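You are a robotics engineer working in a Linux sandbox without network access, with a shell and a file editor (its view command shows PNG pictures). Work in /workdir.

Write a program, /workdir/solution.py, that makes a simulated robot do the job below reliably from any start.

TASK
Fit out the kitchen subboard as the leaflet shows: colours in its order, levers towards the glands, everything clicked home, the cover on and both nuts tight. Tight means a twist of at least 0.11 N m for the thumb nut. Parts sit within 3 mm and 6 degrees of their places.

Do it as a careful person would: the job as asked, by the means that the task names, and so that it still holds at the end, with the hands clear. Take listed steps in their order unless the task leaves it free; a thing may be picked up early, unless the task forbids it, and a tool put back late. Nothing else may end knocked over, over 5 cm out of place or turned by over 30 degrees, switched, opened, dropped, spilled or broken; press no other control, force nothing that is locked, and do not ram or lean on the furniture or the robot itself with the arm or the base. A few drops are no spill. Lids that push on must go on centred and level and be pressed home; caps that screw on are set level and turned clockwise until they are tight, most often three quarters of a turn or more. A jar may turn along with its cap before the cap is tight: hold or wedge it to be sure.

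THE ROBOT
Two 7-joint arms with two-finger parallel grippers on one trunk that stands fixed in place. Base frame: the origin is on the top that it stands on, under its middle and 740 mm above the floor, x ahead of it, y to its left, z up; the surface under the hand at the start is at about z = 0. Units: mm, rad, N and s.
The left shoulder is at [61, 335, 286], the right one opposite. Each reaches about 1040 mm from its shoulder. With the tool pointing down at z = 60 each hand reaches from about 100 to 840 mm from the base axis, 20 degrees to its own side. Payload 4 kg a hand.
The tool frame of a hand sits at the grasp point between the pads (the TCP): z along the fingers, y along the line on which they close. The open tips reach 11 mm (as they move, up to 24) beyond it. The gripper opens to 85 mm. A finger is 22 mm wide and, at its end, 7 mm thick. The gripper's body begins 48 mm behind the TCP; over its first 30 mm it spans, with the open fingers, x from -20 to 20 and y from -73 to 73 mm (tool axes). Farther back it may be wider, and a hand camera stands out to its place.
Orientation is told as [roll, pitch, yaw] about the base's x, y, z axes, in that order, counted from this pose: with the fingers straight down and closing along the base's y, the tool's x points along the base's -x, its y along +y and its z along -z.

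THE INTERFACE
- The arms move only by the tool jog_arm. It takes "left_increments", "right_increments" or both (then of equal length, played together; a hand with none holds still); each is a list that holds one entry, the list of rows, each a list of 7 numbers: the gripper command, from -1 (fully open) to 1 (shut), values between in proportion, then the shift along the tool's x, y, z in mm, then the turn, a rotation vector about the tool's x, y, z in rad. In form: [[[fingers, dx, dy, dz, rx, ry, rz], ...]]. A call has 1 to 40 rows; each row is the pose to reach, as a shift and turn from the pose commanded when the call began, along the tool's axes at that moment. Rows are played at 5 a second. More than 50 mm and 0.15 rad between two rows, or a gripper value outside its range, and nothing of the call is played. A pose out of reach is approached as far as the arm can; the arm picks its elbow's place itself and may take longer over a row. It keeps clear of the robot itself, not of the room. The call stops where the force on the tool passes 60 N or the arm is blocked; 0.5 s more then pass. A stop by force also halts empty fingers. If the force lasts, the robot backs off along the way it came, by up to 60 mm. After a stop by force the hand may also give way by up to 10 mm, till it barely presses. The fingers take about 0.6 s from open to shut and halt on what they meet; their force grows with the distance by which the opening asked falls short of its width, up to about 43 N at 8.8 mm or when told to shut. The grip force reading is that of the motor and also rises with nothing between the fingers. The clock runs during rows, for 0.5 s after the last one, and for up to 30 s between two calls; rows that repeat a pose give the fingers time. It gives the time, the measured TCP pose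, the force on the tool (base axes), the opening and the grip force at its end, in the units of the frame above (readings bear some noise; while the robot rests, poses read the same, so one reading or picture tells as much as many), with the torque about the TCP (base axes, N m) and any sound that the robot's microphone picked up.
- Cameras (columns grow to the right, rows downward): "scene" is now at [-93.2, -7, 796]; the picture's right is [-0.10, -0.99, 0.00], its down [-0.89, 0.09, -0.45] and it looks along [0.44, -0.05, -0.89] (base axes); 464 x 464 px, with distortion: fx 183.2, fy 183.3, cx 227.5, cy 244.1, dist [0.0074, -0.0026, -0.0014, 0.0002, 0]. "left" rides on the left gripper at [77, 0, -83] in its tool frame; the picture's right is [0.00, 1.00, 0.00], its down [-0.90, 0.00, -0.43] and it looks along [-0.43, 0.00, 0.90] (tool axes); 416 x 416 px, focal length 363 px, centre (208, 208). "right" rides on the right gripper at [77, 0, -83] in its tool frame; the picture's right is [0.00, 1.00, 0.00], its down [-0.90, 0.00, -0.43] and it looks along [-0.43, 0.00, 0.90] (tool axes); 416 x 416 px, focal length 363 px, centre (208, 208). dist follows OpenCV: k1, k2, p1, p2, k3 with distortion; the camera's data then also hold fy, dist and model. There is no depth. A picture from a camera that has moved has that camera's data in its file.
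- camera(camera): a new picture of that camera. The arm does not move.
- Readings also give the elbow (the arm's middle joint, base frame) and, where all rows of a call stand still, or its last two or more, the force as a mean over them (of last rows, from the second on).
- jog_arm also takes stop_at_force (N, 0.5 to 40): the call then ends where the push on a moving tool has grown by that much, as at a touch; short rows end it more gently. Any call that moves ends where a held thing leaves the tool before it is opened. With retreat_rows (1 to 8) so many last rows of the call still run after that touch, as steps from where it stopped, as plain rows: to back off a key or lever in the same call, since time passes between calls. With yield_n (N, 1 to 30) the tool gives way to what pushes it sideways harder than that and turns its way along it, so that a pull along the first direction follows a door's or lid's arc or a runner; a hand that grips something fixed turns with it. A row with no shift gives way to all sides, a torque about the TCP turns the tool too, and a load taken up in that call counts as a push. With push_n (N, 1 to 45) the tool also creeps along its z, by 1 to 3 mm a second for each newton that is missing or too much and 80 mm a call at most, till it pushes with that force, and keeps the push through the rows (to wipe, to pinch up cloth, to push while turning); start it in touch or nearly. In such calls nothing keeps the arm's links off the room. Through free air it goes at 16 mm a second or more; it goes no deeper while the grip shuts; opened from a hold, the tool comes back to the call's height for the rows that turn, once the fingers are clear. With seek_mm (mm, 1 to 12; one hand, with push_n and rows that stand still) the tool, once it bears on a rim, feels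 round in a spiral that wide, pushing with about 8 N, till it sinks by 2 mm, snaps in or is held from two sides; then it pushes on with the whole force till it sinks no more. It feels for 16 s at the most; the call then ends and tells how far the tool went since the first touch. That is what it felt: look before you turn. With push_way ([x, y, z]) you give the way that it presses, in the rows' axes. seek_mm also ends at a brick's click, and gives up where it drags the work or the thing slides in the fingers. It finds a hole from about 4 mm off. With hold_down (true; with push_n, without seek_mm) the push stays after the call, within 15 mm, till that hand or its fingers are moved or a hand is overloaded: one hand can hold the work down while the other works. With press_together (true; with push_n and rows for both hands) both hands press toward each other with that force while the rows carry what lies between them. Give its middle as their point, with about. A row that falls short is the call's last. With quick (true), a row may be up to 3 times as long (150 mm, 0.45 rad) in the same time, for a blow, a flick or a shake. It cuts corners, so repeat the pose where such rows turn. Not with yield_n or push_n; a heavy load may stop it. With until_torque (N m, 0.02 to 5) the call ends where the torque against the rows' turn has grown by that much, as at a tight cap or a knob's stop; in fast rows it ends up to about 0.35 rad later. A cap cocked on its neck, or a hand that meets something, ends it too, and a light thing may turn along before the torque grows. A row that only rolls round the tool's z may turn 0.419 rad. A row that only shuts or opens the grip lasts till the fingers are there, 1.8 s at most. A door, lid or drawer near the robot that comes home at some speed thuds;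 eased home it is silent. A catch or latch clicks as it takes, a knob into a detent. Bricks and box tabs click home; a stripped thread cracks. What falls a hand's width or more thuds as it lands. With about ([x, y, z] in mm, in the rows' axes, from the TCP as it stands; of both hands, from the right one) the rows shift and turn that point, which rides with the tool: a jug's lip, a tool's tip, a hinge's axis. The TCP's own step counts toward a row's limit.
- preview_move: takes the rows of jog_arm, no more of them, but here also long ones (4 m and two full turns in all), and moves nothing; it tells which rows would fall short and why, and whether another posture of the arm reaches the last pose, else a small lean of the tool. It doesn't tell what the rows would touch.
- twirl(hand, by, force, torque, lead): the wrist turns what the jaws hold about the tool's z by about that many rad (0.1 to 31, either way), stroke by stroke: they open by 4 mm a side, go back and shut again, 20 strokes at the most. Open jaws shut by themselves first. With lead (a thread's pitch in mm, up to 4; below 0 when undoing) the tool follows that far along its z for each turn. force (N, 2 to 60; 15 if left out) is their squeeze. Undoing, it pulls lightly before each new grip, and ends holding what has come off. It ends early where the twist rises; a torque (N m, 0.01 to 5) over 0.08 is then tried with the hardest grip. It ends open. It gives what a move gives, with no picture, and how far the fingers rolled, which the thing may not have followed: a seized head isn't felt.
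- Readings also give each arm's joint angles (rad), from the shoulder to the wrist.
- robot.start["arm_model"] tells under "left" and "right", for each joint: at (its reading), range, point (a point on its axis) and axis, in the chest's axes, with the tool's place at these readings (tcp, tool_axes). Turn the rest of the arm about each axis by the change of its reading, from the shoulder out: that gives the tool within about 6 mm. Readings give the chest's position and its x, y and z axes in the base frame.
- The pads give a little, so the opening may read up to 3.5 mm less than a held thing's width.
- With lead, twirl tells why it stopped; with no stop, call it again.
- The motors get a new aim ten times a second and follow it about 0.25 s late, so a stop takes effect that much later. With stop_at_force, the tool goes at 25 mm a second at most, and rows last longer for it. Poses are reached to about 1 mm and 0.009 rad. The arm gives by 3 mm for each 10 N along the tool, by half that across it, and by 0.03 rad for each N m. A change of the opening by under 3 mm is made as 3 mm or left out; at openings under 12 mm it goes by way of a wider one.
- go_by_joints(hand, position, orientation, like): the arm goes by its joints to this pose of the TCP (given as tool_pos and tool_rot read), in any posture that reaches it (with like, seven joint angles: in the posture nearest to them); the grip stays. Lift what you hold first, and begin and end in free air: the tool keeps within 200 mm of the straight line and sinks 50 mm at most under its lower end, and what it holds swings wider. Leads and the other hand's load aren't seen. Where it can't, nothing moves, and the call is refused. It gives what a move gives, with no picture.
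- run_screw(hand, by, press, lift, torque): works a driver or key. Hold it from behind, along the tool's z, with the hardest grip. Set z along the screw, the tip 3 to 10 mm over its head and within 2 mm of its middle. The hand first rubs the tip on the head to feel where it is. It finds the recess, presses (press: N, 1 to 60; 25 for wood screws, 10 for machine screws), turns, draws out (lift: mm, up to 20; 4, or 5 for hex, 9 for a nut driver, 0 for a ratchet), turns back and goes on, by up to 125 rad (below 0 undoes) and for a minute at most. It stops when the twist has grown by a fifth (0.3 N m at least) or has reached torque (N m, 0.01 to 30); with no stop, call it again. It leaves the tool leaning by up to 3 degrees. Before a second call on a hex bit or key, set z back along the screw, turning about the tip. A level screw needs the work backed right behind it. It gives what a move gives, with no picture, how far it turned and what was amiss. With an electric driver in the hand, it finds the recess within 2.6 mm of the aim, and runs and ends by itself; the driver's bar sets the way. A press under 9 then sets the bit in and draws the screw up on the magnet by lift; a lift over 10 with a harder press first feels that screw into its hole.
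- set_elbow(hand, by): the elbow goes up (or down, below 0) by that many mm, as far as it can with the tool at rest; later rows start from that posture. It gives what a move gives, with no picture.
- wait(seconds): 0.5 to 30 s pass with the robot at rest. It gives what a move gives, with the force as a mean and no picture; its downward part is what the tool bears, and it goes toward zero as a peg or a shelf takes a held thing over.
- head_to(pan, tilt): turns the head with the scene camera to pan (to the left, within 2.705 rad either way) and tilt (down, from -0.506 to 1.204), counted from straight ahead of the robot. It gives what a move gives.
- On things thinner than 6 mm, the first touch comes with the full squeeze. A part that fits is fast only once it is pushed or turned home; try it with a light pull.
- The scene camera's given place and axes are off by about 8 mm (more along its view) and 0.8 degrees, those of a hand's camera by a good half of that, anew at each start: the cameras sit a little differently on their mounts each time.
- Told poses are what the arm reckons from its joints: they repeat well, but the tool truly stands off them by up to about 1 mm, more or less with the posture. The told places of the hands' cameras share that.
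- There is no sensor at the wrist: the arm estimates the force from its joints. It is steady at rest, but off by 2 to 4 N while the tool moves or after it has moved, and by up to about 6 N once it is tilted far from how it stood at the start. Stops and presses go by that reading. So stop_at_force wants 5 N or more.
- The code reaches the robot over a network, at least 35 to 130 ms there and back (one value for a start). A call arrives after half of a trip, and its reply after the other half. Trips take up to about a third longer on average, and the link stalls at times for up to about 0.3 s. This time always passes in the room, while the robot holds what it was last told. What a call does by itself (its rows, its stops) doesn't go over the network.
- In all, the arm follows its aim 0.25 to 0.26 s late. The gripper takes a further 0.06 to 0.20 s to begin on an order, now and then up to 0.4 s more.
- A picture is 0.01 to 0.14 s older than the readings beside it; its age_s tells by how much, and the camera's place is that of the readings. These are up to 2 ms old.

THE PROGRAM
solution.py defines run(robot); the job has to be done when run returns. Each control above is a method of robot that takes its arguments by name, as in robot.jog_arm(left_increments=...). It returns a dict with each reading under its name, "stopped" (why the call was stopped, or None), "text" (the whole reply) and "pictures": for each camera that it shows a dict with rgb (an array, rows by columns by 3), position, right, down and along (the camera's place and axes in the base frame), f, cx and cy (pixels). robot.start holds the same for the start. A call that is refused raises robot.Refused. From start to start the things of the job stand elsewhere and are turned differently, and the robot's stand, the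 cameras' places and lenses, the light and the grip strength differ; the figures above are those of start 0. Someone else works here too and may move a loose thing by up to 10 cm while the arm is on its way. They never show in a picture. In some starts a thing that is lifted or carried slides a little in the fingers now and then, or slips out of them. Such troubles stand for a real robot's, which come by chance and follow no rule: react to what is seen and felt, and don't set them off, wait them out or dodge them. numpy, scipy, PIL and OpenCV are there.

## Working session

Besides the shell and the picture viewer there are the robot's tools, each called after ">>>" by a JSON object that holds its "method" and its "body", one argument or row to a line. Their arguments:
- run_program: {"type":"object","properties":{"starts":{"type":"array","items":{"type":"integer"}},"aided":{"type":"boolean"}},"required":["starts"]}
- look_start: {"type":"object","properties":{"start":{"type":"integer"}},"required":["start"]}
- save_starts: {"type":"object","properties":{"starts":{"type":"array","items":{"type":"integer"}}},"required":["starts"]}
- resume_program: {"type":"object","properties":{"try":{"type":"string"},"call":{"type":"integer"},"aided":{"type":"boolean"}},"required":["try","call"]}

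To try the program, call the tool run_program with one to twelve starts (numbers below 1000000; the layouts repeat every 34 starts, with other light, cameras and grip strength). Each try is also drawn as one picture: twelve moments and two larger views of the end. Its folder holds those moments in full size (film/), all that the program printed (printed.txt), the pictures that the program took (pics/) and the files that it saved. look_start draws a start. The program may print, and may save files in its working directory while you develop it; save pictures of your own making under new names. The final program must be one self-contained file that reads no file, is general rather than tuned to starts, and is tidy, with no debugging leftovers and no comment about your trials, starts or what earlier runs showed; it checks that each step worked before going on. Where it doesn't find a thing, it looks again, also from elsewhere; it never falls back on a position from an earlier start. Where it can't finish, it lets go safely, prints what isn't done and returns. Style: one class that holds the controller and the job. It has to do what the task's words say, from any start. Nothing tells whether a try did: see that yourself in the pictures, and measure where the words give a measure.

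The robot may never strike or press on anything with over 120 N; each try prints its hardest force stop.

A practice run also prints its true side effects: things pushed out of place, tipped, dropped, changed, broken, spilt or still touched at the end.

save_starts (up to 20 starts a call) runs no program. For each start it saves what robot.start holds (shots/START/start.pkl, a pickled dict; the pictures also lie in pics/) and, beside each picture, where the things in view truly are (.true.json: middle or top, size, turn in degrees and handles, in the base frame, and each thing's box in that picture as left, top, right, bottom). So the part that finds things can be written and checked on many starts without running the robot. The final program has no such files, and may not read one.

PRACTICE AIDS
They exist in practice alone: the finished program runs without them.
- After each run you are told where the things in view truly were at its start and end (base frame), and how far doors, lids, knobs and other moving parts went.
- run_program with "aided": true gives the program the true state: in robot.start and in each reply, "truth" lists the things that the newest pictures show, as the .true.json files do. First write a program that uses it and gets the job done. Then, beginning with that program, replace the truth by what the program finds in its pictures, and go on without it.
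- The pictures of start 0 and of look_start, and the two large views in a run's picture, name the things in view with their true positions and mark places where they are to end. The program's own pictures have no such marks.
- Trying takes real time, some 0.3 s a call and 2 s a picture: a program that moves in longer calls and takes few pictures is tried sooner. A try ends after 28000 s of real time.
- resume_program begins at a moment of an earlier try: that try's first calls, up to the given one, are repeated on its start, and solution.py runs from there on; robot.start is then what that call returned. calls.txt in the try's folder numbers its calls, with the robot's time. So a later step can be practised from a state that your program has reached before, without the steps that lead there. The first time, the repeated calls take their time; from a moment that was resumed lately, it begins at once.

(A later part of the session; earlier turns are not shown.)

```bash
cd /workdir; ls; wc -l dev/src/*.py
```

```text
build.sh
dev
pics
runs
shots
solution.py
start0
   207 dev/src/00_head.py
   129 dev/src/10_shapes.py
   104 dev/src/20_robot.py
   107 dev/src/30_vision.py
   235 dev/src/35_edges.py
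   285 dev/src/40_parts.py
   120 dev/src/42_strays.py
   147 dev/src/45_grasps.py
   957 dev/src/50_job.py
  2291 total
```

```bash
cd /workdir; sed -n 1,420p dev/src/50_job.py
```

```text
# ------------------------------------------------------------------------------------------- job

MOST_VIEWS = 20
NUT_TORQUE = 0.3
# What ends an attempt: a check that fails, or a reckoning that has nothing to go on.
TROUBLES = (RuntimeError, ValueError, IndexError)


def require(condition, trouble):
    """Ends the attempt at hand unless something holds."""
    if not condition:
        raise RuntimeError(trouble)


def name_of(thing):
    return COLOUR_NAMES[thing.tint] + thing.shape.name


def bodies_of(things):
    return [placed(thing.pose, thing.shape.body) for thing in things]


def is_sure(thing):
    return thing.inspected or thing.score > 0.42


class Fitter:
    """The controller and the job."""

    def __init__(self, robot):
        self.robot = robot
        self.reading = dict(robot.start)
        chest = pose(self.reading["chest position"])
        chest[:3, :3] = np.transpose(self.reading["chest axes"])
        self.arms = [Record(hand=hand, chain=chain_of(self.reading["arm_model"][hand], chest), aim=self.tool(hand),
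                            mount=None, opening=WIDEST_OPENING, held=None, exit=[], parked=False, setbacks=[])
                     for hand in SHOULDERS]
        self.enclosure = self.leaflet = self.cells = self.outlooks = None
        self.steps = leaflet_steps()
        self.seated, self.loose, self.last_seen, self.empty_places, self.spots_tried = [], [], [], [], []
        self.catches, self.random = 0, np.random.default_rng(0)

    # ---- readings and short moves

    def call(self, control, **arguments):
        try:
            reply = getattr(self.robot, control)(**arguments)
        except self.robot.Refused as refusal:
            raise RuntimeError(f"the robot refused {control}") from refusal
        self.reading.update(reply)
        sounds = reply.get("heard") or ""
        self.catches += sounds.count("snap") - sounds.count("pop")
        return reply

    def tool(self, hand):
        """The measured pose of a hand."""
        tool = pose(self.reading[hand + "_tool_pos"])
        tool[:3, :3] = Rotation.from_euler("xyz", self.reading[hand + "_tool_rot"]).as_matrix()
        return tool @ TOOL_DOWN

    def width(self, arm):
        """The measured opening of a hand."""
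        return min(self.reading[arm.hand + "_gripper_width"], WIDEST_OPENING)

    def check_load(self, arm):
        """Ends the attempt if what a hand held has slipped out or toppled in the fingers."""
        if not (held := arm.held):
            return
        if self.reading["stopped"] if held.rough else self.width(arm) < held.width - 5:
            self.call("wait", seconds=1)  # the fingers may still be shutting
        if self.width(arm) < 4:
            self.last_seen.append(self.tool(arm.hand)[:3, 3])
            arm.held = None
            raise RuntimeError(f"the {name_of(held)} slipped out")
        if not held.rough and self.width(arm) < held.width - 5:
            held.rough = True
            raise RuntimeError(f"the {name_of(held)} has toppled in the fingers")

    def follow(self, arm, poses, rest=1, **options):
        """Moves a hand straight through poses. Returns whether it got to the last one without a stop."""
        rows = [row for leg in zip([arm.aim] + poses, poses) for row in between(*leg, 30)] + poses[-1:] * rest
        steps = [inverse(arm.aim) @ row for row in rows[:40]]
        grip = 1 - 2 * arm.opening / WIDEST_OPENING
        increments = [[grip, *step[:3, 3].tolist(), *turn_of(step).tolist()] for step in steps]
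        stopped = self.call("jog_arm", **{arm.hand + "_increments": [increments]}, **options)["stopped"]
        arm.aim, arm.parked = self.tool(arm.hand), False
        distance, angle = apart(poses[-1], arm.aim)
        if not stopped and distance < 1.8 and angle < 0.016:
            error = inverse(poses[-1]) @ arm.aim
            arm.aim = poses[-1] @ pose(0.3 * error[:3, 3], 0.3 * turn_of(error))
        self.check_load(arm)
        return not stopped and distance < 4 and angle < 0.04

    def set_opening(self, arm, opening):
        if opening != arm.opening:
            arm.opening = min(opening, WIDEST_OPENING)
            self.follow(arm, [arm.aim])

    def creep(self, arm, poses):
        """Moves a hand through poses near other things, and ends the attempt where it is held up."""
        arrived = self.follow(arm, poses, stop_at_force=10)
        if not arrived and math.dist(arm.aim[:3, 3], poses[-1][:3, 3]) > 3:
            arm.setbacks.append(poses[-1])
            raise RuntimeError("the hand was held up on its way")

    def withdraw(self, arm):
        """Takes a hand back up from among the things on the table."""
        higher = [tool for tool in arm.exit if tool[2, 3] > arm.aim[2, 3] + 1]
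        if higher:
            self.follow(arm, higher)
        arm.exit = []

    def settle(self, arm, frame):
        """Brings what a hand holds to a pose as exactly as the arm can."""
        goal, corners = frame @ inverse(arm.held.pose), arm.held.shape.outline
        for _ in range(2):
            arm.aim = self.tool(arm.hand)
            errors = moved(arm.aim @ arm.held.pose, corners) - moved(frame, corners)
            if abs(errors[:, :2]).max() < 0.6:
                return
            self.follow(arm, [goal], stop_at_force=10)

    def new_clicks(self):
        """How many more catches were heard to shut than the seated parts have."""
        return self.catches - sum(part.step.force == CLICK_FORCE for part in self.seated)

    def press(self, arm, most):
        """Presses straight down, harder and harder till it clicks or a force is reached, and eases off."""
        for force in [*range(18, most, 9), most]:
            self.follow(arm, [arm.aim], rest=8, push_n=force, push_way=(-arm.aim[2, :3]).tolist())
            if self.new_clicks() > 0:
                break
            if force == CLICK_FORCE:
                self.follow(arm, [pose(-depth * Z) @ arm.aim for depth in (1, 2, 3)], rest=4)
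        for _ in range(4):
            left = self.reading[arm.hand + "_wrist_force"][2]
            if left > 6:
                self.follow(arm, [pose(0.27 * left * Z) @ arm.aim])

    # ---- the room

    def body(self, things):
        """The robot's trunk, the enclosure with what is in it, the leaflet and some loose things."""
        return joined([TRUNK] + bodies_of([self.enclosure, self.leaflet] + self.seated + things))

    def others(self, thing):
        return [other for other in self.loose if other is not thing]

    def scene(self, loose, slack=0.0):
        """All that a hand must keep clear of, grown by margins, with points along its edges."""
        things = [(thing, 1.2 - slack) for thing in [self.enclosure] + self.seated]
        things += [(self.leaflet, 8 - slack)] + [(thing, 3 - slack) for thing in loose]
        bodies = [grown(placed(thing.pose, thing.shape.body), margin) for thing, margin in things]
        bodies += [grown(TRUNK, 7 - slack), grown(TABLE_TOP, 1 - slack), grown(placed(self.enclosure.pose, WALLS), 20)]
        return Record(body=joined(bodies), bare=self.body(loose), rail=self.enclosure.pose[:3, 0],
                      around={arm.hand: self.around(arm) for arm in self.arms},
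                      points=np.vstack([moved(thing.pose, thing.shape.outline) for thing, _ in things]),
                      margins=np.concatenate([np.full(len(thing.shape.outline), margin) for thing, margin in things]))

    def arm_now(self, arm, whole=True):
        """An arm as it stands, with its whole hand or only the fingers."""
        hand = hand_model(round(self.width(arm)))
        return arm_body(arm.hand, self.reading[arm.hand + "_elbow"], self.tool(arm.hand),
                        hand.body if whole else hand.fingers)

    def around(self, arm):
        """What stands in an arm's way high over the table: the tall things, and the other arm where it waits."""
        other = next(other for other in self.arms if other is not arm)
        home = self.home(other)
        elbow = postures(other.hand, home[None])[2][-1, 0]
        return Record(tall=self.tall_things(), rival=arm_body(other.hand, elbow, home, hand_model(85).body))

    def home(self, arm):
        """Where a hand waits: folded away to its own side, as far as the walls allow."""
        goals = [drawn_in(arm.hand, MIRROR[arm.hand] * angle, radius=280 if angle > 0.8 else 210)
                 for angle in np.radians(np.arange(-25, 96, 10))]
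        walls = placed(self.enclosure.pose, WALLS)
        room = [gaps(walls, moved(goal, hand_model(85).sparse)).min() > 20 for goal in goals[1:]]
        return goals[(room + [False]).index(False)]

    def tall_things(self):
        things = [self.leaflet] + [thing for thing in self.loose if thing.stray]
        return joined([TRUNK, placed(self.enclosure.pose, WALLS)] + bodies_of(things))

    def on_free_table(self, points):
        """Which points lie over the table, beside the enclosure and the leaflet."""
        x, y, _ = moved(inverse(self.enclosure.pose), points).T
        across, back, _ = moved(inverse(self.leaflet.pose), points).T
        inside = (TABLE_X[0] < x) & (x < TABLE_X[1]) & (TABLE_Y[0] < y) & (y < TABLE_Y[1] - 10)
        return inside & ((abs(x) > 140) | (abs(y) > 90)) & ((abs(across) > 210) | (back < 0) | (back > 193))

    # ---- long moves

    def leeway(self, arm, angles, world):
        """How much room an arm and its load have to spare at some joint angles."""
        shoulder, elbow, wrist, tool = limbs(arm.chain, angles)
        points = hand_model(round(arm.held.width if arm.held else arm.opening)).sparse
        if arm.held:
            points = np.vstack([points, moved(arm.held.pose, arm.held.shape.outline)])
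        points = moved(tool, points)
        upper_arm, forearm = np.linspace(shoulder, elbow, 10), np.linspace(elbow, wrist, 8)
        to_own_arm = np.linalg.norm(points[::4, None] - upper_arm[:7], axis=2).min()
        to_links = gaps(world, np.vstack([upper_arm[5:], forearm]), 90).min()
        return min(points[:, 2].min() - TRAVEL_HEIGHT, gaps(world, points).min() - 15, to_links - 58, to_own_arm - 75)

    def waypoints(self, arm, goal, start, end, extra):
        """Postures that may help an arm from one to another: raised, drawn in, and some taken at random."""
        tools = [pose(lift * Z) @ tool for tool in (arm.aim, goal) for lift in (50, 120, 220)]
        for share, lift in itertools.product((1 / 3, 1 / 2, 2 / 3), (5, 30)):
            tool = limbs(arm.chain, start + share * (end - start))[3]
            tools.append(pose((arm.aim + share * (goal - arm.aim) - tool)[2, 3] * Z + lift * Z) @ tool)
        ends = [bearing_of(arm.hand, tool) for tool in (arm.aim, goal)]
        for bearing, yaw in ends + [np.mean(ends, 0)]:
            tools += [drawn_in(arm.hand, bearing, yaw + turn, *place) for turn in (-1.5, 0, 1.5, 3)
                      for place in ((190, 300), (290, 340), (330, 170), (480, 200), (430, 380))]
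        for share in self.random.uniform(-0.4, 1.4, extra).clip(0, 1):
            change = self.random.normal((0, -0.25, 0, 0, 0, 0, 0), (0.25, 0.25, 0, 0.3, 0.3, 0.3, 0.3))
            tools.append(limbs(arm.chain, start + share * (end - start) + change)[3])
        angles, ease, _ = postures(arm.hand, np.array(tools))
        return angles[ease > 0]

    def route(self, arm, goal, extra=0):
        """Joint angles that lead an arm to a pose, with nothing in the way from each to the next."""
        world = joined([self.tall_things()] + [self.arm_now(other) for other in self.arms if other is not arm])
        start, end = np.array(self.reading[arm.hand + "_joint angles"]), postures(arm.hand, goal[None])[0][0]
        least = min(self.leeway(arm, start, world), self.leeway(arm, end, world), 0) - 3
        nodes = np.array([start, end] + [row for row in self.waypoints(arm, goal, start, end, extra)
                                         if self.leeway(arm, row, world) > least])
        changes = abs(nodes[:, None] - nodes)
        levels = np.array([limbs(arm.chain, row)[3][2, 3] for row in nodes]) * bool(arm.held)
        costs = changes.max(2) + 0.15 * changes.sum(2) + 0.3 + abs(levels[:, None] - levels) / 150

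        @lru_cache(None)
        def is_clear(first, second):
            rows = np.linspace(nodes[first], nodes[second], math.ceil(changes[first, second].max() / 0.06) + 1)
            return all(self.leeway(arm, row, world) > least for row in rows)

        while (onward := dijkstra(costs, indices=1, return_predecessors=True)[1])[0] >= 0:
            path = [0]
            while path[-1] != 1:
                path.append(onward[path[-1]])
            blocked = next((leg for leg in zip(path, path[1:]) if not is_clear(*leg)), None)
            if not blocked:
                return nodes[path]
            costs[blocked] = costs[blocked[::-1]] = np.inf
        if not extra:
            return self.route(arm, goal, 120)
        arm.setbacks.append(goal)
        raise RuntimeError("no clear way for the arm was found")

    def reach(self, arm, angles, tool=None, splits=3):
        """Moves an arm to some joint angles; in halves if the robot won't go there in one sweep."""
        tool = limbs(arm.chain, angles)[3] if tool is None else tool
        orientation = Rotation.from_matrix((tool @ TOOL_DOWN)[:3, :3]).as_euler("xyz")
        try:
            self.call("go_by_joints", hand=arm.hand, position=tool[:3, 3].tolist(),
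                      orientation=orientation.tolist(), like=angles.tolist())
        except RuntimeError:
            half_way = (angles + self.reading[arm.hand + "_joint angles"]) / 2
            return splits and self.reach(arm, half_way, None, splits - 1) and self.reach(arm, angles, tool, splits - 1)
        arm.aim, arm.parked = self.tool(arm.hand), False
        self.check_load(arm)
        distance, angle = apart(tool, arm.aim)
        return distance < 5 and angle < 0.05

    def swing(self, arm, goal):
        """Takes a hand through free air to a pose, by its joints."""
        route, stations = self.route(arm, goal), []
        for first, second in zip(route, route[1:]):
            count = max(1, math.ceil(max(abs(second - first)[:2].max(), abs(second - first)[4] / 1.5) / 1.2))
            stations += list(np.linspace(first, second, count + 1)[1:])
        if not (all(self.reach(arm, angles) for angles in stations[:-1]) and self.reach(arm, stations[-1], goal)):
            arm.setbacks.append(goal)
            raise RuntimeError("the arm didn't get where it should")

    def travel(self, arm, goal):
        """Takes a hand to a pose, with the other arm out of the way."""
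        for other in self.arms:
            if other is not arm:
                self.park(other)
        self.swing(arm, goal)

    def park(self, arm):
        if not arm.parked:
            self.swing(arm, self.home(arm))
            arm.parked = True

    def seconds_to(self, arm, angles):
        """About how long an arm takes to get to each of some postures."""
        changes = abs(angles - self.reading[arm.hand + "_joint angles"]).max(1)
        return 6 + changes / 0.35 + 15 * arm.parked

    # ---- looking

    def picture(self, arm):
        """A view from a hand's camera."""
        view = view_of(self.call("camera", camera=arm.hand)["pictures"][arm.hand])
        view.tool = self.tool(arm.hand)
        if arm.mount is None:
            arm.mount = inverse(view.tool) @ view.camera
            arm.lens = Record(focal=view.focal, centre=view.centre, size=view.size)
        view.camera, view.lens = view.tool @ arm.mount, arm.lens
        view.colours = np.float32(view.rgb) @ OPPONENTS.T
        arms = [self.arm_now(other, whole=other is not arm) for other in self.arms]
        view.robot = depth_map(view, joined([TRUNK] + arms), 3)
        return view

    def viewpoints(self, arm, points, distances, slants, turns):
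        """Tool poses from which a hand's camera has one of some points in the middle of its picture."""
        tools, around = [], self.around(arm)
        for point, distance, slant, turn in itertools.product(points, distances, slants, range(turns)):
            tool = turned(Z, turn * math.tau / turns) @ turned(Y, 0.4445 - slant) @ TOOL_DOWN
            camera = tool @ NOMINAL_MOUNT
            tools.append(pose(point - distance * camera[:3, 2] - camera[:3, 3]) @ tool)
        tools = np.array(tools)
        tools = tools[(postures(arm.hand, tools)[1] > 10) & roomy(arm.hand, tools, around)]
        hands = ((tool, moved(tool, hand_model(85).sparse)) for tool in tools)
        return [tool for tool, hand in hands if hand[:, 2].min() > HOVER_HEIGHT and gaps(around.tall, hand).min() > 25]

    def look_from(self, arm, tool):
        """A view from a tool pose; None if the arm can't get there."""
        try:
            self.set_opening(arm, WIDEST_OPENING)
            self.travel(arm, tool)
        except RuntimeError:
            return None
        return self.picture(arm)

    def find_enclosure(self):
        """Finds the enclosure and the leaflet with the head camera."""
        view = view_of(self.call("camera", camera="scene")["pictures"]["scene"])
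        found = spot_enclosure(view)
        choices = [(*spot_leaflet(view, way), way) for way in (found, found @ turned(Z, math.pi))]
        _, leaflet, enclosure = max(choices, key=lambda choice: choice[0])
        self.enclosure, self.leaflet = Record(shape=ENCLOSURE, pose=enclosure), Record(shape=LEAFLET, pose=leaflet)

    def calibrate(self, arm):
        """Finds a hand camera's true mount, its colour cast and the enclosure's pose from views that differ much."""
        middle = moved(self.enclosure.pose, 20 * Z)
        tools = np.array(self.viewpoints(arm, [middle], (270, 370), (-0.25, 0, 0.25, 0.45, 0.7), 16))
        cameras = tools @ NOMINAL_MOUNT
        tools = tools[cast(self.tall_things(), cameras[:, :3, 3], cameras[:, :3, 2], 25)[0] > 380]
        traits = np.c_[tools[:, :3, 0], 1.6 * tools[:, :3, 2], tools[:, 2, 3] / 200]
        chosen, views = [tools[:, 2, 2].argmin()], []
        for count in (7, 11, 16):
            while len(chosen) < count:
                chosen.append(np.linalg.norm(traits[:, None] - traits[chosen], axis=2).min(1).argmax())
            left = list(tools[chosen[len(views):]])
            while left:
                nearest = self.seconds_to(arm, postures(arm.hand, np.array(left))[0]).argmin()
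                views.append(self.look_from(arm, left.pop(nearest)))
            usable = [view for view in views if view]
            first = calibrated(usable, arm.mount, self.enclosure.pose)
            if second := first and calibrated(usable, *first):
                arm.mount, self.enclosure.pose = second
                tones = [table_tones(view, self.enclosure.pose, self.body([])) for view in usable]
                arm.lens.table_tone = np.median(np.vstack(tones), 0)
                return usable
        raise RuntimeError(f"the {arm.hand} camera didn't find the enclosure")

    def first_views(self):
        """Finds the enclosure with the head camera, turned elsewhere if need be, and then with the hands' cameras."""
        for arm in self.arms:
            goal = drawn_in(arm.hand, *bearing_of(arm.hand, arm.aim), height=380)
            self.follow(arm, [pose((380 - arm.aim[2, 3]) * Z) @ arm.aim, goal])
        for pan in (0.3, -0.3, 0):
            try:
                self.find_enclosure()
                return [view for arm in self.arms for view in self.calibrate(arm)]
            except TROUBLES as trouble:
                self.note(trouble)
            for arm in self.arms:
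                self.park(arm)
            self.call("head_to", pan=pan, tilt=1.05)
        raise RuntimeError("the enclosure wasn't found")

    def survey(self):
        """Finds the enclosure, the leaflet and the parts."""
        views = self.first_views()
        near = [view for view in views if in_sight(view, moved(self.leaflet.pose, LEAFLET.outline)).mean() > 0.12]
        if near:
            shifts, turns = np.arange(-24, 25, 2), np.radians(np.arange(-4, 4.1, 0.5))
            frame = best_nearby(near, LEAFLET, self.leaflet.pose, shifts, turns)
            self.leaflet.pose = fitted(near, LEAFLET, frame, (6, 4, 2))
        cells = moved(self.enclosure.pose, grid(np.arange(-660, 661, 40), np.arange(-380, 441, 40), [15]))
        self.cells = cells[self.on_free_table(cells)]
        self.outlooks = [self.outlooks_of(arm) for arm in self.arms]
        for count in range(len(views)):
            self.take_stock(views[:count + 1])
        self.explore(40, views, [])

    def covered(self, view, world):
        """Which cells of the table a view shows well."""
        rays = view.camera[:3, 3] - self.cells
        steep = rays[:, 2] > 0.72 * np.linalg.norm(rays, axis=1)
        seen = steep & within(view, projected(view, self.cells), 25)
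        seen[seen] = in_sight(view, self.cells[seen], world)
        return seen

    def outlooks_of(self, arm):
        """Poses from which a hand may look over the table, and the cells that each shows."""
        points = moved(self.enclosure.pose, grid(np.linspace(-560, 560, 9), np.linspace(-300, 340, 6), [0]))
        tools = np.array(self.viewpoints(arm, points, (330, 440), (0.05, 0.3, 0.55), 6))
        angles, world, cells = postures(arm.hand, tools)[0], grown(self.tall_things(), 6), []
        for tool, row in zip(tools, angles):
            shoulder, elbow, wrist, _ = limbs(arm.chain, row)
            own = [beam(shoulder, elbow, 60), beam(elbow, wrist, 55), placed(tool, hand_model(85).fingers)]
            view = Record(camera=tool @ arm.mount, robot=NO_ROBOT, **vars(arm.lens))
            cells.append(self.covered(view, joined([world] + own)))
        return Record(arm=arm, tools=tools, angles=angles, cells=np.array(cells, np.float32))

    def take_stock(self, views, doubted=None):
        """Brings the map of loose things up to date with the last of some views.

        A thing that isn't found again stays, unless the bare table shows in its place or it lies where a
        doubted one did.
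        """
        view, fixed = views[-1], self.body([])
        prepare(view, self.enclosure.pose)
        expected, kept = [], []
```

```bash
cd /workdir; sed -n 420,700p dev/src/50_job.py
```

```text
        expected, kept = [], []
        for thing in self.loose:
            weak = not thing.stray and (doubted is not None and overlap(thing, doubted) or is_gone(view, thing, fixed))
            if weak or not thing.stray and in_sight(view, moved(thing.pose, thing.shape.outline), fixed).mean() > 0.7:
                expected.append((thing, weak))
            else:
                kept.append(thing)
        found = sightings(views, self.body(kept), self.on_free_table, [thing for thing, _ in expected])
        for thing, weak in expected:
            again = [other for other in found if overlap(other, thing)]
            for other in again:
                if other.shape is thing.shape:
                    other.tint, other.inspected = other.tint or thing.tint, thing.inspected
                    other.score = max(other.score, thing.score)
            if not again and weak:
                self.last_seen.append(middle_of(thing))
            elif not again:
                kept.append(thing)
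        self.loose = kept + found

    def candidates(self, step):
        """The loose things that may serve for a step, the surest first."""
        things = [thing for thing in self.loose if thing.shape is step.shape and thing.tint == step.tint]
        return sorted(things, key=lambda thing: -thing.score)

    def missing(self):
        """The steps for which no part is known."""
        names = [name_of(step) for step in self.steps]
        known = [name_of(thing) for thing in self.loose if is_sure(thing)]
        return [step for k, step in enumerate(self.steps) if known.count(names[k]) < names[:k + 1].count(names[k])]

    def forget(self, thing):
        """Takes a thing off the map, so that it is looked for anew."""
        self.loose = self.others(thing)
        self.last_seen.append(middle_of(thing))

    def explore(self, most_views, views, places):
        """Looks over the table till all parts are known, first near some places. Adds to the views so far."""
        distances = np.linalg.norm(self.cells - self.enclosure.pose[:3, 3], axis=1)
        chances = 0.1 + np.exp(-(distances / 600) ** 4)
        for place in places:
            chances += 40 * np.exp(-(np.linalg.norm((self.cells - place)[:, :2], axis=1) / 110) ** 2)
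        for view in views:
            chances[self.covered(view, self.body([]))] *= 0.25
        appeal = [np.ones(len(outlook.tools)) for outlook in self.outlooks]
        for _ in range(most_views):
            if not (missing := self.missing()):
                break
            unsure = [thing for thing in self.loose for step in missing
                      if thing.shape is step.shape and not thing.inspected
                      and (thing.tint is None if step.tint != thing.tint else not is_sure(thing))]
            if unsure:
                self.inspect(max(unsure, key=lambda thing: thing.score))
                continue
            merits = [weights * (outlook.cells @ chances) / self.seconds_to(outlook.arm, outlook.angles)
                      for outlook, weights in zip(self.outlooks, appeal)]
            side = int(np.argmax([merit.max() for merit in merits]))
            outlook, tool = self.outlooks[side], self.outlooks[side].tools[merits[side].argmax()]
            appeal[side] *= 1 - np.exp(-((outlook.tools - tool)[:, :3] ** 2 @ (2, 2, 2, 1e-4)).sum(1))
            if view := self.look_from(outlook.arm, tool):
                views[:] = views[-MOST_VIEWS:] + [view]
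                self.take_stock(views)
                chances[self.covered(view, self.body([]))] *= 0.25

    def close_views(self, middle, loose, arms, count, distances=(220, 290, 380)):
        """Arms and tool poses for looking at a point past some things, each from another side."""
        world = self.body(loose)
        choices = [(arm, tool) for arm in arms
                   for tool in self.viewpoints(arm, [middle], distances, (-0.2, 0.1, 0.3, 0.5, 0.7), 10)]
        cameras = np.array([tool @ arm.mount for arm, tool in choices]).reshape(-1, 4, 4)
        ranges, rays = np.linalg.norm(cameras[:, :3, 3] - middle, axis=1), cameras[:, :3, 2]
        costs = np.array([self.seconds_to(arm, postures(arm.hand, tool[None])[0])[0] for arm, tool in choices])
        costs += ranges / 6 + 60 * rays[:, 2] + 200 * (cast(world, cameras[:, :3, 3], rays, 6)[0] < ranges - 20)
        for _ in choices[:count]:
            best = costs.argmin()
            costs += 50 * np.exp(-(np.linalg.norm(rays - rays[best], axis=1) / 0.35) ** 2)
            yield choices[best]

    def look_round(self, middle, loose, count, distances=(220, 290, 380)):
        """Views of a point from several sides, each taken when it is asked for."""
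        choices = self.close_views(middle, loose, self.arms, count, distances)
        return (view for choice in choices if (view := self.look_from(*choice)))

    def inspect(self, thing):
        """Makes sure what a thing is and how it lies. One that hides its colour is taken for a missing one."""
        views = list(self.look_round(middle_of(thing), self.others(thing), 2))
        for count in range(len(views)):
            self.take_stock(views[:count + 1], thing if count == len(views) - 1 else None)
        for other in self.loose:
            if other is thing or overlap(other, thing):
                tints = (step.tint for step in self.missing() if step.shape is other.shape)
                other.tint, other.inspected = other.tint or next(tints, None), True

    def hunt(self, place):
        """Looks closely round a place for missing parts that lie askew, on or in other things.

        Those that are plain to see go on the map. Returns the best guesses for the others.
        """
        inward = (self.enclosure.pose[:3, 3] - place) * (1, 1, 0)
        middle = place * (1, 1, 0) + inward * 70 / max(np.linalg.norm(inward), 140) + 45 * Z
        views, guesses = list(self.look_round(middle, self.loose, 5, (280, 350))), []
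        for count in range(len(views)):
            self.take_stock(views[:count + 1])
        self.loose = [thing for thing in self.loose if not is_refuted(views, thing, self.body(self.others(thing)))]
        for step in sorted(self.missing(), key=lambda step: -step.shape.radius)[:3 * (len(views) > 2)]:
            for stray in strays_in(views, middle, step, joined([self.body(self.loose), TABLE_TOP])):
                if stray.inspected or all(math.dist(middle_of(stray), spot) > 20 for spot in self.empty_places):
                    (self.loose if stray.inspected else guesses).append(stray)
                    break
        return [stray for stray in guesses if stray.score > 0.12]

    def search(self):
        """Finds parts that have slipped or been moved: on the open table if they are there, else by hunting."""
        places, views, guesses = self.last_seen or [self.enclosure.pose[:3, 3]], [], []
        for turn, count in enumerate((3, 8, 8, 12, 12)):
            self.explore(count, views, places)
            for stray in guesses:
                if name_of(stray) in map(name_of, self.missing()):
                    stray.inspected = True
                    self.loose.append(stray)
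            if not self.missing():
                break
            guesses = self.hunt(places[-1 - turn % len(places)] + self.random.normal(0, 25 * turn, 3))
        self.last_seen = []

    def measure(self, arm):
        """Finds how a hand holds its load; after the first time, by how it looked then. Returns the view."""
        view, held = self.picture(arm), arm.held
        fingers = placed(view.tool, hand_model(round(held.width)).fingers)
        world, frame = joined([grown(fingers, 0.7), self.body(self.loose)]), view.tool @ held.pose
        close = Record(**vars(view) | {"robot": NO_ROBOT})
        if held.looks:
            frame = found_in_fingers(close, held.looks, frame, world)
        else:
            frame = fitted([close], held.shape, frame, (1.5, 1, 0.6), HELD_FAST, world, view.tool[:3, [2, 0, 1]])
            held.looks = photographed(close, held.shape, frame, world)
        held.pose = inverse(view.tool) @ frame
        return view

    def enclosure_in(self, view, things):
        """The enclosure's pose as a close view shows it, which cancels the arm's own small errors."""
        world = grown(joined(bodies_of(self.seated + things)), 1.5)
        return fitted([view], ENCLOSURE, self.enclosure.pose, (1.5, 1, 0.6), NEARLY_KNOWN, world)

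    # ---- planning

    def efforts(self, arm, frames, grasps, tilt_cost):
        """The cost of each grasp of a thing at each of some poses, which all have the same side up."""
        tilts = tilts_over_table(frames[0], grasps)
        usable = np.nonzero(np.isfinite(tilts))[0]
        result = np.full((len(frames), len(tilts)), np.inf)
        if len(usable):
            tools = (frames[:, None] @ grasps.poses[usable]).reshape(-1, 4, 4)
            ease = postures(arm.hand, tools)[1]
            costs = np.where(ease > 0, 8 * np.exp(-abs(ease) / 15), np.inf)
            for tool in arm.setbacks:
                costs += 20 * np.exp(-((tools - tool)[:, :3] ** 2 @ (10, 10, 10, 1e-4)).sum(1))
            result[:, usable] = costs.reshape(len(frames), -1) + tilt_cost * tilts[usable] ** 2
        return result

    def transfer(self, scene, model, thing, arms, grasps, goals, goal_costs, step=None):
        """The best move that takes a thing, or what is in hand already, to one of some poses."""
        options = []
        for number, arm in enumerate(arms):
            taking = grasps.costs + (self.efforts(arm, thing.pose[None], grasps, 14)[0] if thing else 0)
            usable = np.nonzero(np.isfinite(taking))[0]
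            putting = self.efforts(arm, goals, some_of(grasps, usable), 40 if step else 14)
            totals = taking[usable] + goal_costs[:, None] + putting + 2 * arm.parked
            goal, index = np.nonzero(np.isfinite(totals))
            options += zip(totals[goal, index].tolist(), [number] * len(goal), goal.tolist(), usable[index].tolist())

        @lru_cache(None)
        def way(number, goal, index):
            frame, seating = (thing.pose, None) if goal is None else (goals[goal], step)
            return access(arms[number].hand, scene, model, frame, grasps.poses[index], grasps.widths[index], seating)

        @lru_cache(None)
        def cramped(goal, index):
            frame = thing.pose if goal is None else goals[goal]
            return is_cramped(scene, frame @ grasps.poses[index], grasps.widths[index])

        @lru_cache(None)
        def snug(index):
            return is_snug(model, grasps.poses[index], grasps.widths[index])

        moves = []
        for cost, number, goal, index in sorted(options):
            if len(moves) > 7 or moves and cost > moves[0].cost or way.cache_info().misses > 3000:
                break
            if thing and cramped(None, index) or cramped(goal, index) or not arms[number].held and snug(index):
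                continue
            take = way(number, None, index) if thing else None
            if (take or not thing) and (put := way(number, goal, index)):
                moves.append(Record(arm=arms[number], thing=thing, grasp=grasps.poses[index], take=take, put=put,
                                    width=grasps.widths[index], step=step, rough=False,
                                    cost=cost + put.cost + (take.cost if take else 0)))
                moves.sort(key=lambda move: move.cost)
        return moves[0] if moves else None

    def seating(self, step, thing, arms):
        """The best move that takes a thing straight to a step's seat."""
        grasps = GRASPS[step.shape.name]
        usable = tilts_over_table(step.seat, grasps) < (0.06 if step.shape is NUT else MOST_SEATING_TILT)
        if step.shape is NUT:
            usable &= np.linalg.norm(grasps.poses[:, :2, 3], axis=1) < 1.5
        seats = self.enclosure.pose @ step.seat @ np.array(step.shape.symmetries)
        scene = self.scene(self.others(thing) if thing else [])
        return self.transfer(scene, step.shape, thing, arms, some_of(grasps, usable), seats, np.zeros(len(seats)), step)

    def open_spots(self, model, thing, scene):
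        """Places on the table with room for a thing, and costs for those that are tight or awkward."""
        spots = moved(self.enclosure.pose, grid(np.arange(-500, 501, 40), np.arange(-340, 261, 40), [0]))
        spots[:, 2] = RELEASE_HEIGHT
        world = joined([scene.bare, self.tall_things()])
        room = np.min([gaps(world, spots + height * Z, 300) for height in (0, 25, 90)], 0) - model.radius
        spans = np.linalg.norm((spots[:, None] - list(SHOULDERS.values()))[..., :2], axis=2)
        costs = 20 * np.exp(-abs(room) / 25) + (((spans - 460) / 110) ** 2).sum(1)
        costs += np.maximum(240 - spots[:, 0], 0) / 6
        for place in self.spots_tried + ([middle_of(thing)] if thing else []):
            costs += 15 * np.exp(-(np.linalg.norm(spots - place, axis=1) / 100) ** 2)
        return spots[room > 8], costs[room > 8]

    def onward_grasps(self, step, rest):
        """By which arms and grasps a part goes on from a resting pose: to its seat, or upright."""
        if rest[2, 2] > 0.9:
            moves = [self.seating(step, None, [arm]) for arm in self.arms]
            return [(move.arm, only(move.grasp, move.width, move.cost)) for move in moves if move]
        grasps = GRASPS[step.shape.name]
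        tilts = [tilts_over_table(frame, grasps) for frame in (rest, pose(RELEASE_HEIGHT * Z))]
        costs = grasps.costs + 14 * np.square(tilts).sum(0)
        return [(arm, some_of(grasps, [costs.argmin()])) for arm in self.arms if np.isfinite(costs.min())]

    def staging(self, model, thing, arms, grasps, step=None, loose=None):
        """The best move that sets a thing down in the open: upright if it can, and handy for a step."""
        scene = self.scene(self.others(thing) if loose is None else loose)
        spots, spot_costs = self.open_spots(model, thing, scene)
        for up in model.ups if len(spots) else ():
            rests = [turned(Z, k * math.tau / 12) @ resting(model, up) for k in range(12)]
            frames = np.array([pose(spot) @ rest for spot in spots for rest in rests])
            lying, costs = pose(-RELEASE_HEIGHT * Z) @ frames, np.repeat(spot_costs, len(rests))
            onward = self.onward_grasps(step, rests[0]) if step else []
            options = [grasp.costs[0] + self.efforts(arm, lying, grasp, 14)[:, 0] for arm, grasp in onward]
            costs += np.min(options + [np.full(len(frames), 90)], 0)
            order = np.argsort(costs)
            handy = (k for k in order[:500] if not onward or any(
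                np.isfinite(option[k]) and access(arm.hand, scene, model, lying[k], grasp.poses[0], grasp.widths[0])
                for (arm, grasp), option in zip(onward, options)))
            turns = np.array(model.symmetries[::max(model.folds // 2, 1)])[:1 if up[2] else 2]
            for some in list(itertools.islice(handy, 80)), order[:1600:11]:
                goals = (frames[some, None] @ turns).reshape(-1, 4, 4)
                if len(goals) and (move := self.transfer(scene, model, thing, arms, grasps, goals,
                                                         np.repeat(costs[some], len(turns)))):
                    return move
        return None

    def dumping(self, model, frame, thing, arms, grasps):
        """The best move that lowers a thing to the open table just as it hangs, to lie as it will."""
        scene = self.scene(self.others(thing))
        spots, costs = self.open_spots(model, thing, scene)
        scene.bare = TRUNK
        free = (k for k in np.argsort(grasps.costs)
                if not (thing and is_cramped(scene, frame @ grasps.poses[k], grasps.widths[k] + 7.5)))
        grasps, best = some_of(grasps, list(itertools.islice(free, 400))), np.argsort(costs)[:10]
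        rests = [pose(10 * Z, k * math.tau / 8 * Z) @ resting(model, frame[2, :3]) for k in range(8)]
        goals = np.array([pose(spot) @ rest for spot in spots[best] for rest in rests])
        if len(goals) and (move := self.transfer(scene, model, thing, arms, grasps, goals, np.repeat(costs[best], 8))):
            move.rough = True
            return move
        return None

    def freeing(self, thing, step, depth=2):
        """A move that takes a thing into the open, or else one that takes away what hinders that."""
        model, grasps = thing.shape, GRASPS[thing.shape.name]
        if move := self.staging(model, thing, self.arms, grasps, step):
            return move
        if depth and (move := self.staging(model, thing, self.arms, grasps, loose=[])):
            for other in self.others(thing):
                if not access(move.arm.hand, self.scene([other]), model, thing.pose, move.grasp, move.width):
                    if clearing := self.freeing(other, None, depth - 1):
                        return clearing
        return None if model is COVER else self.dumping(model, thing.pose, thing, self.arms, rough_grasps(thing))
```

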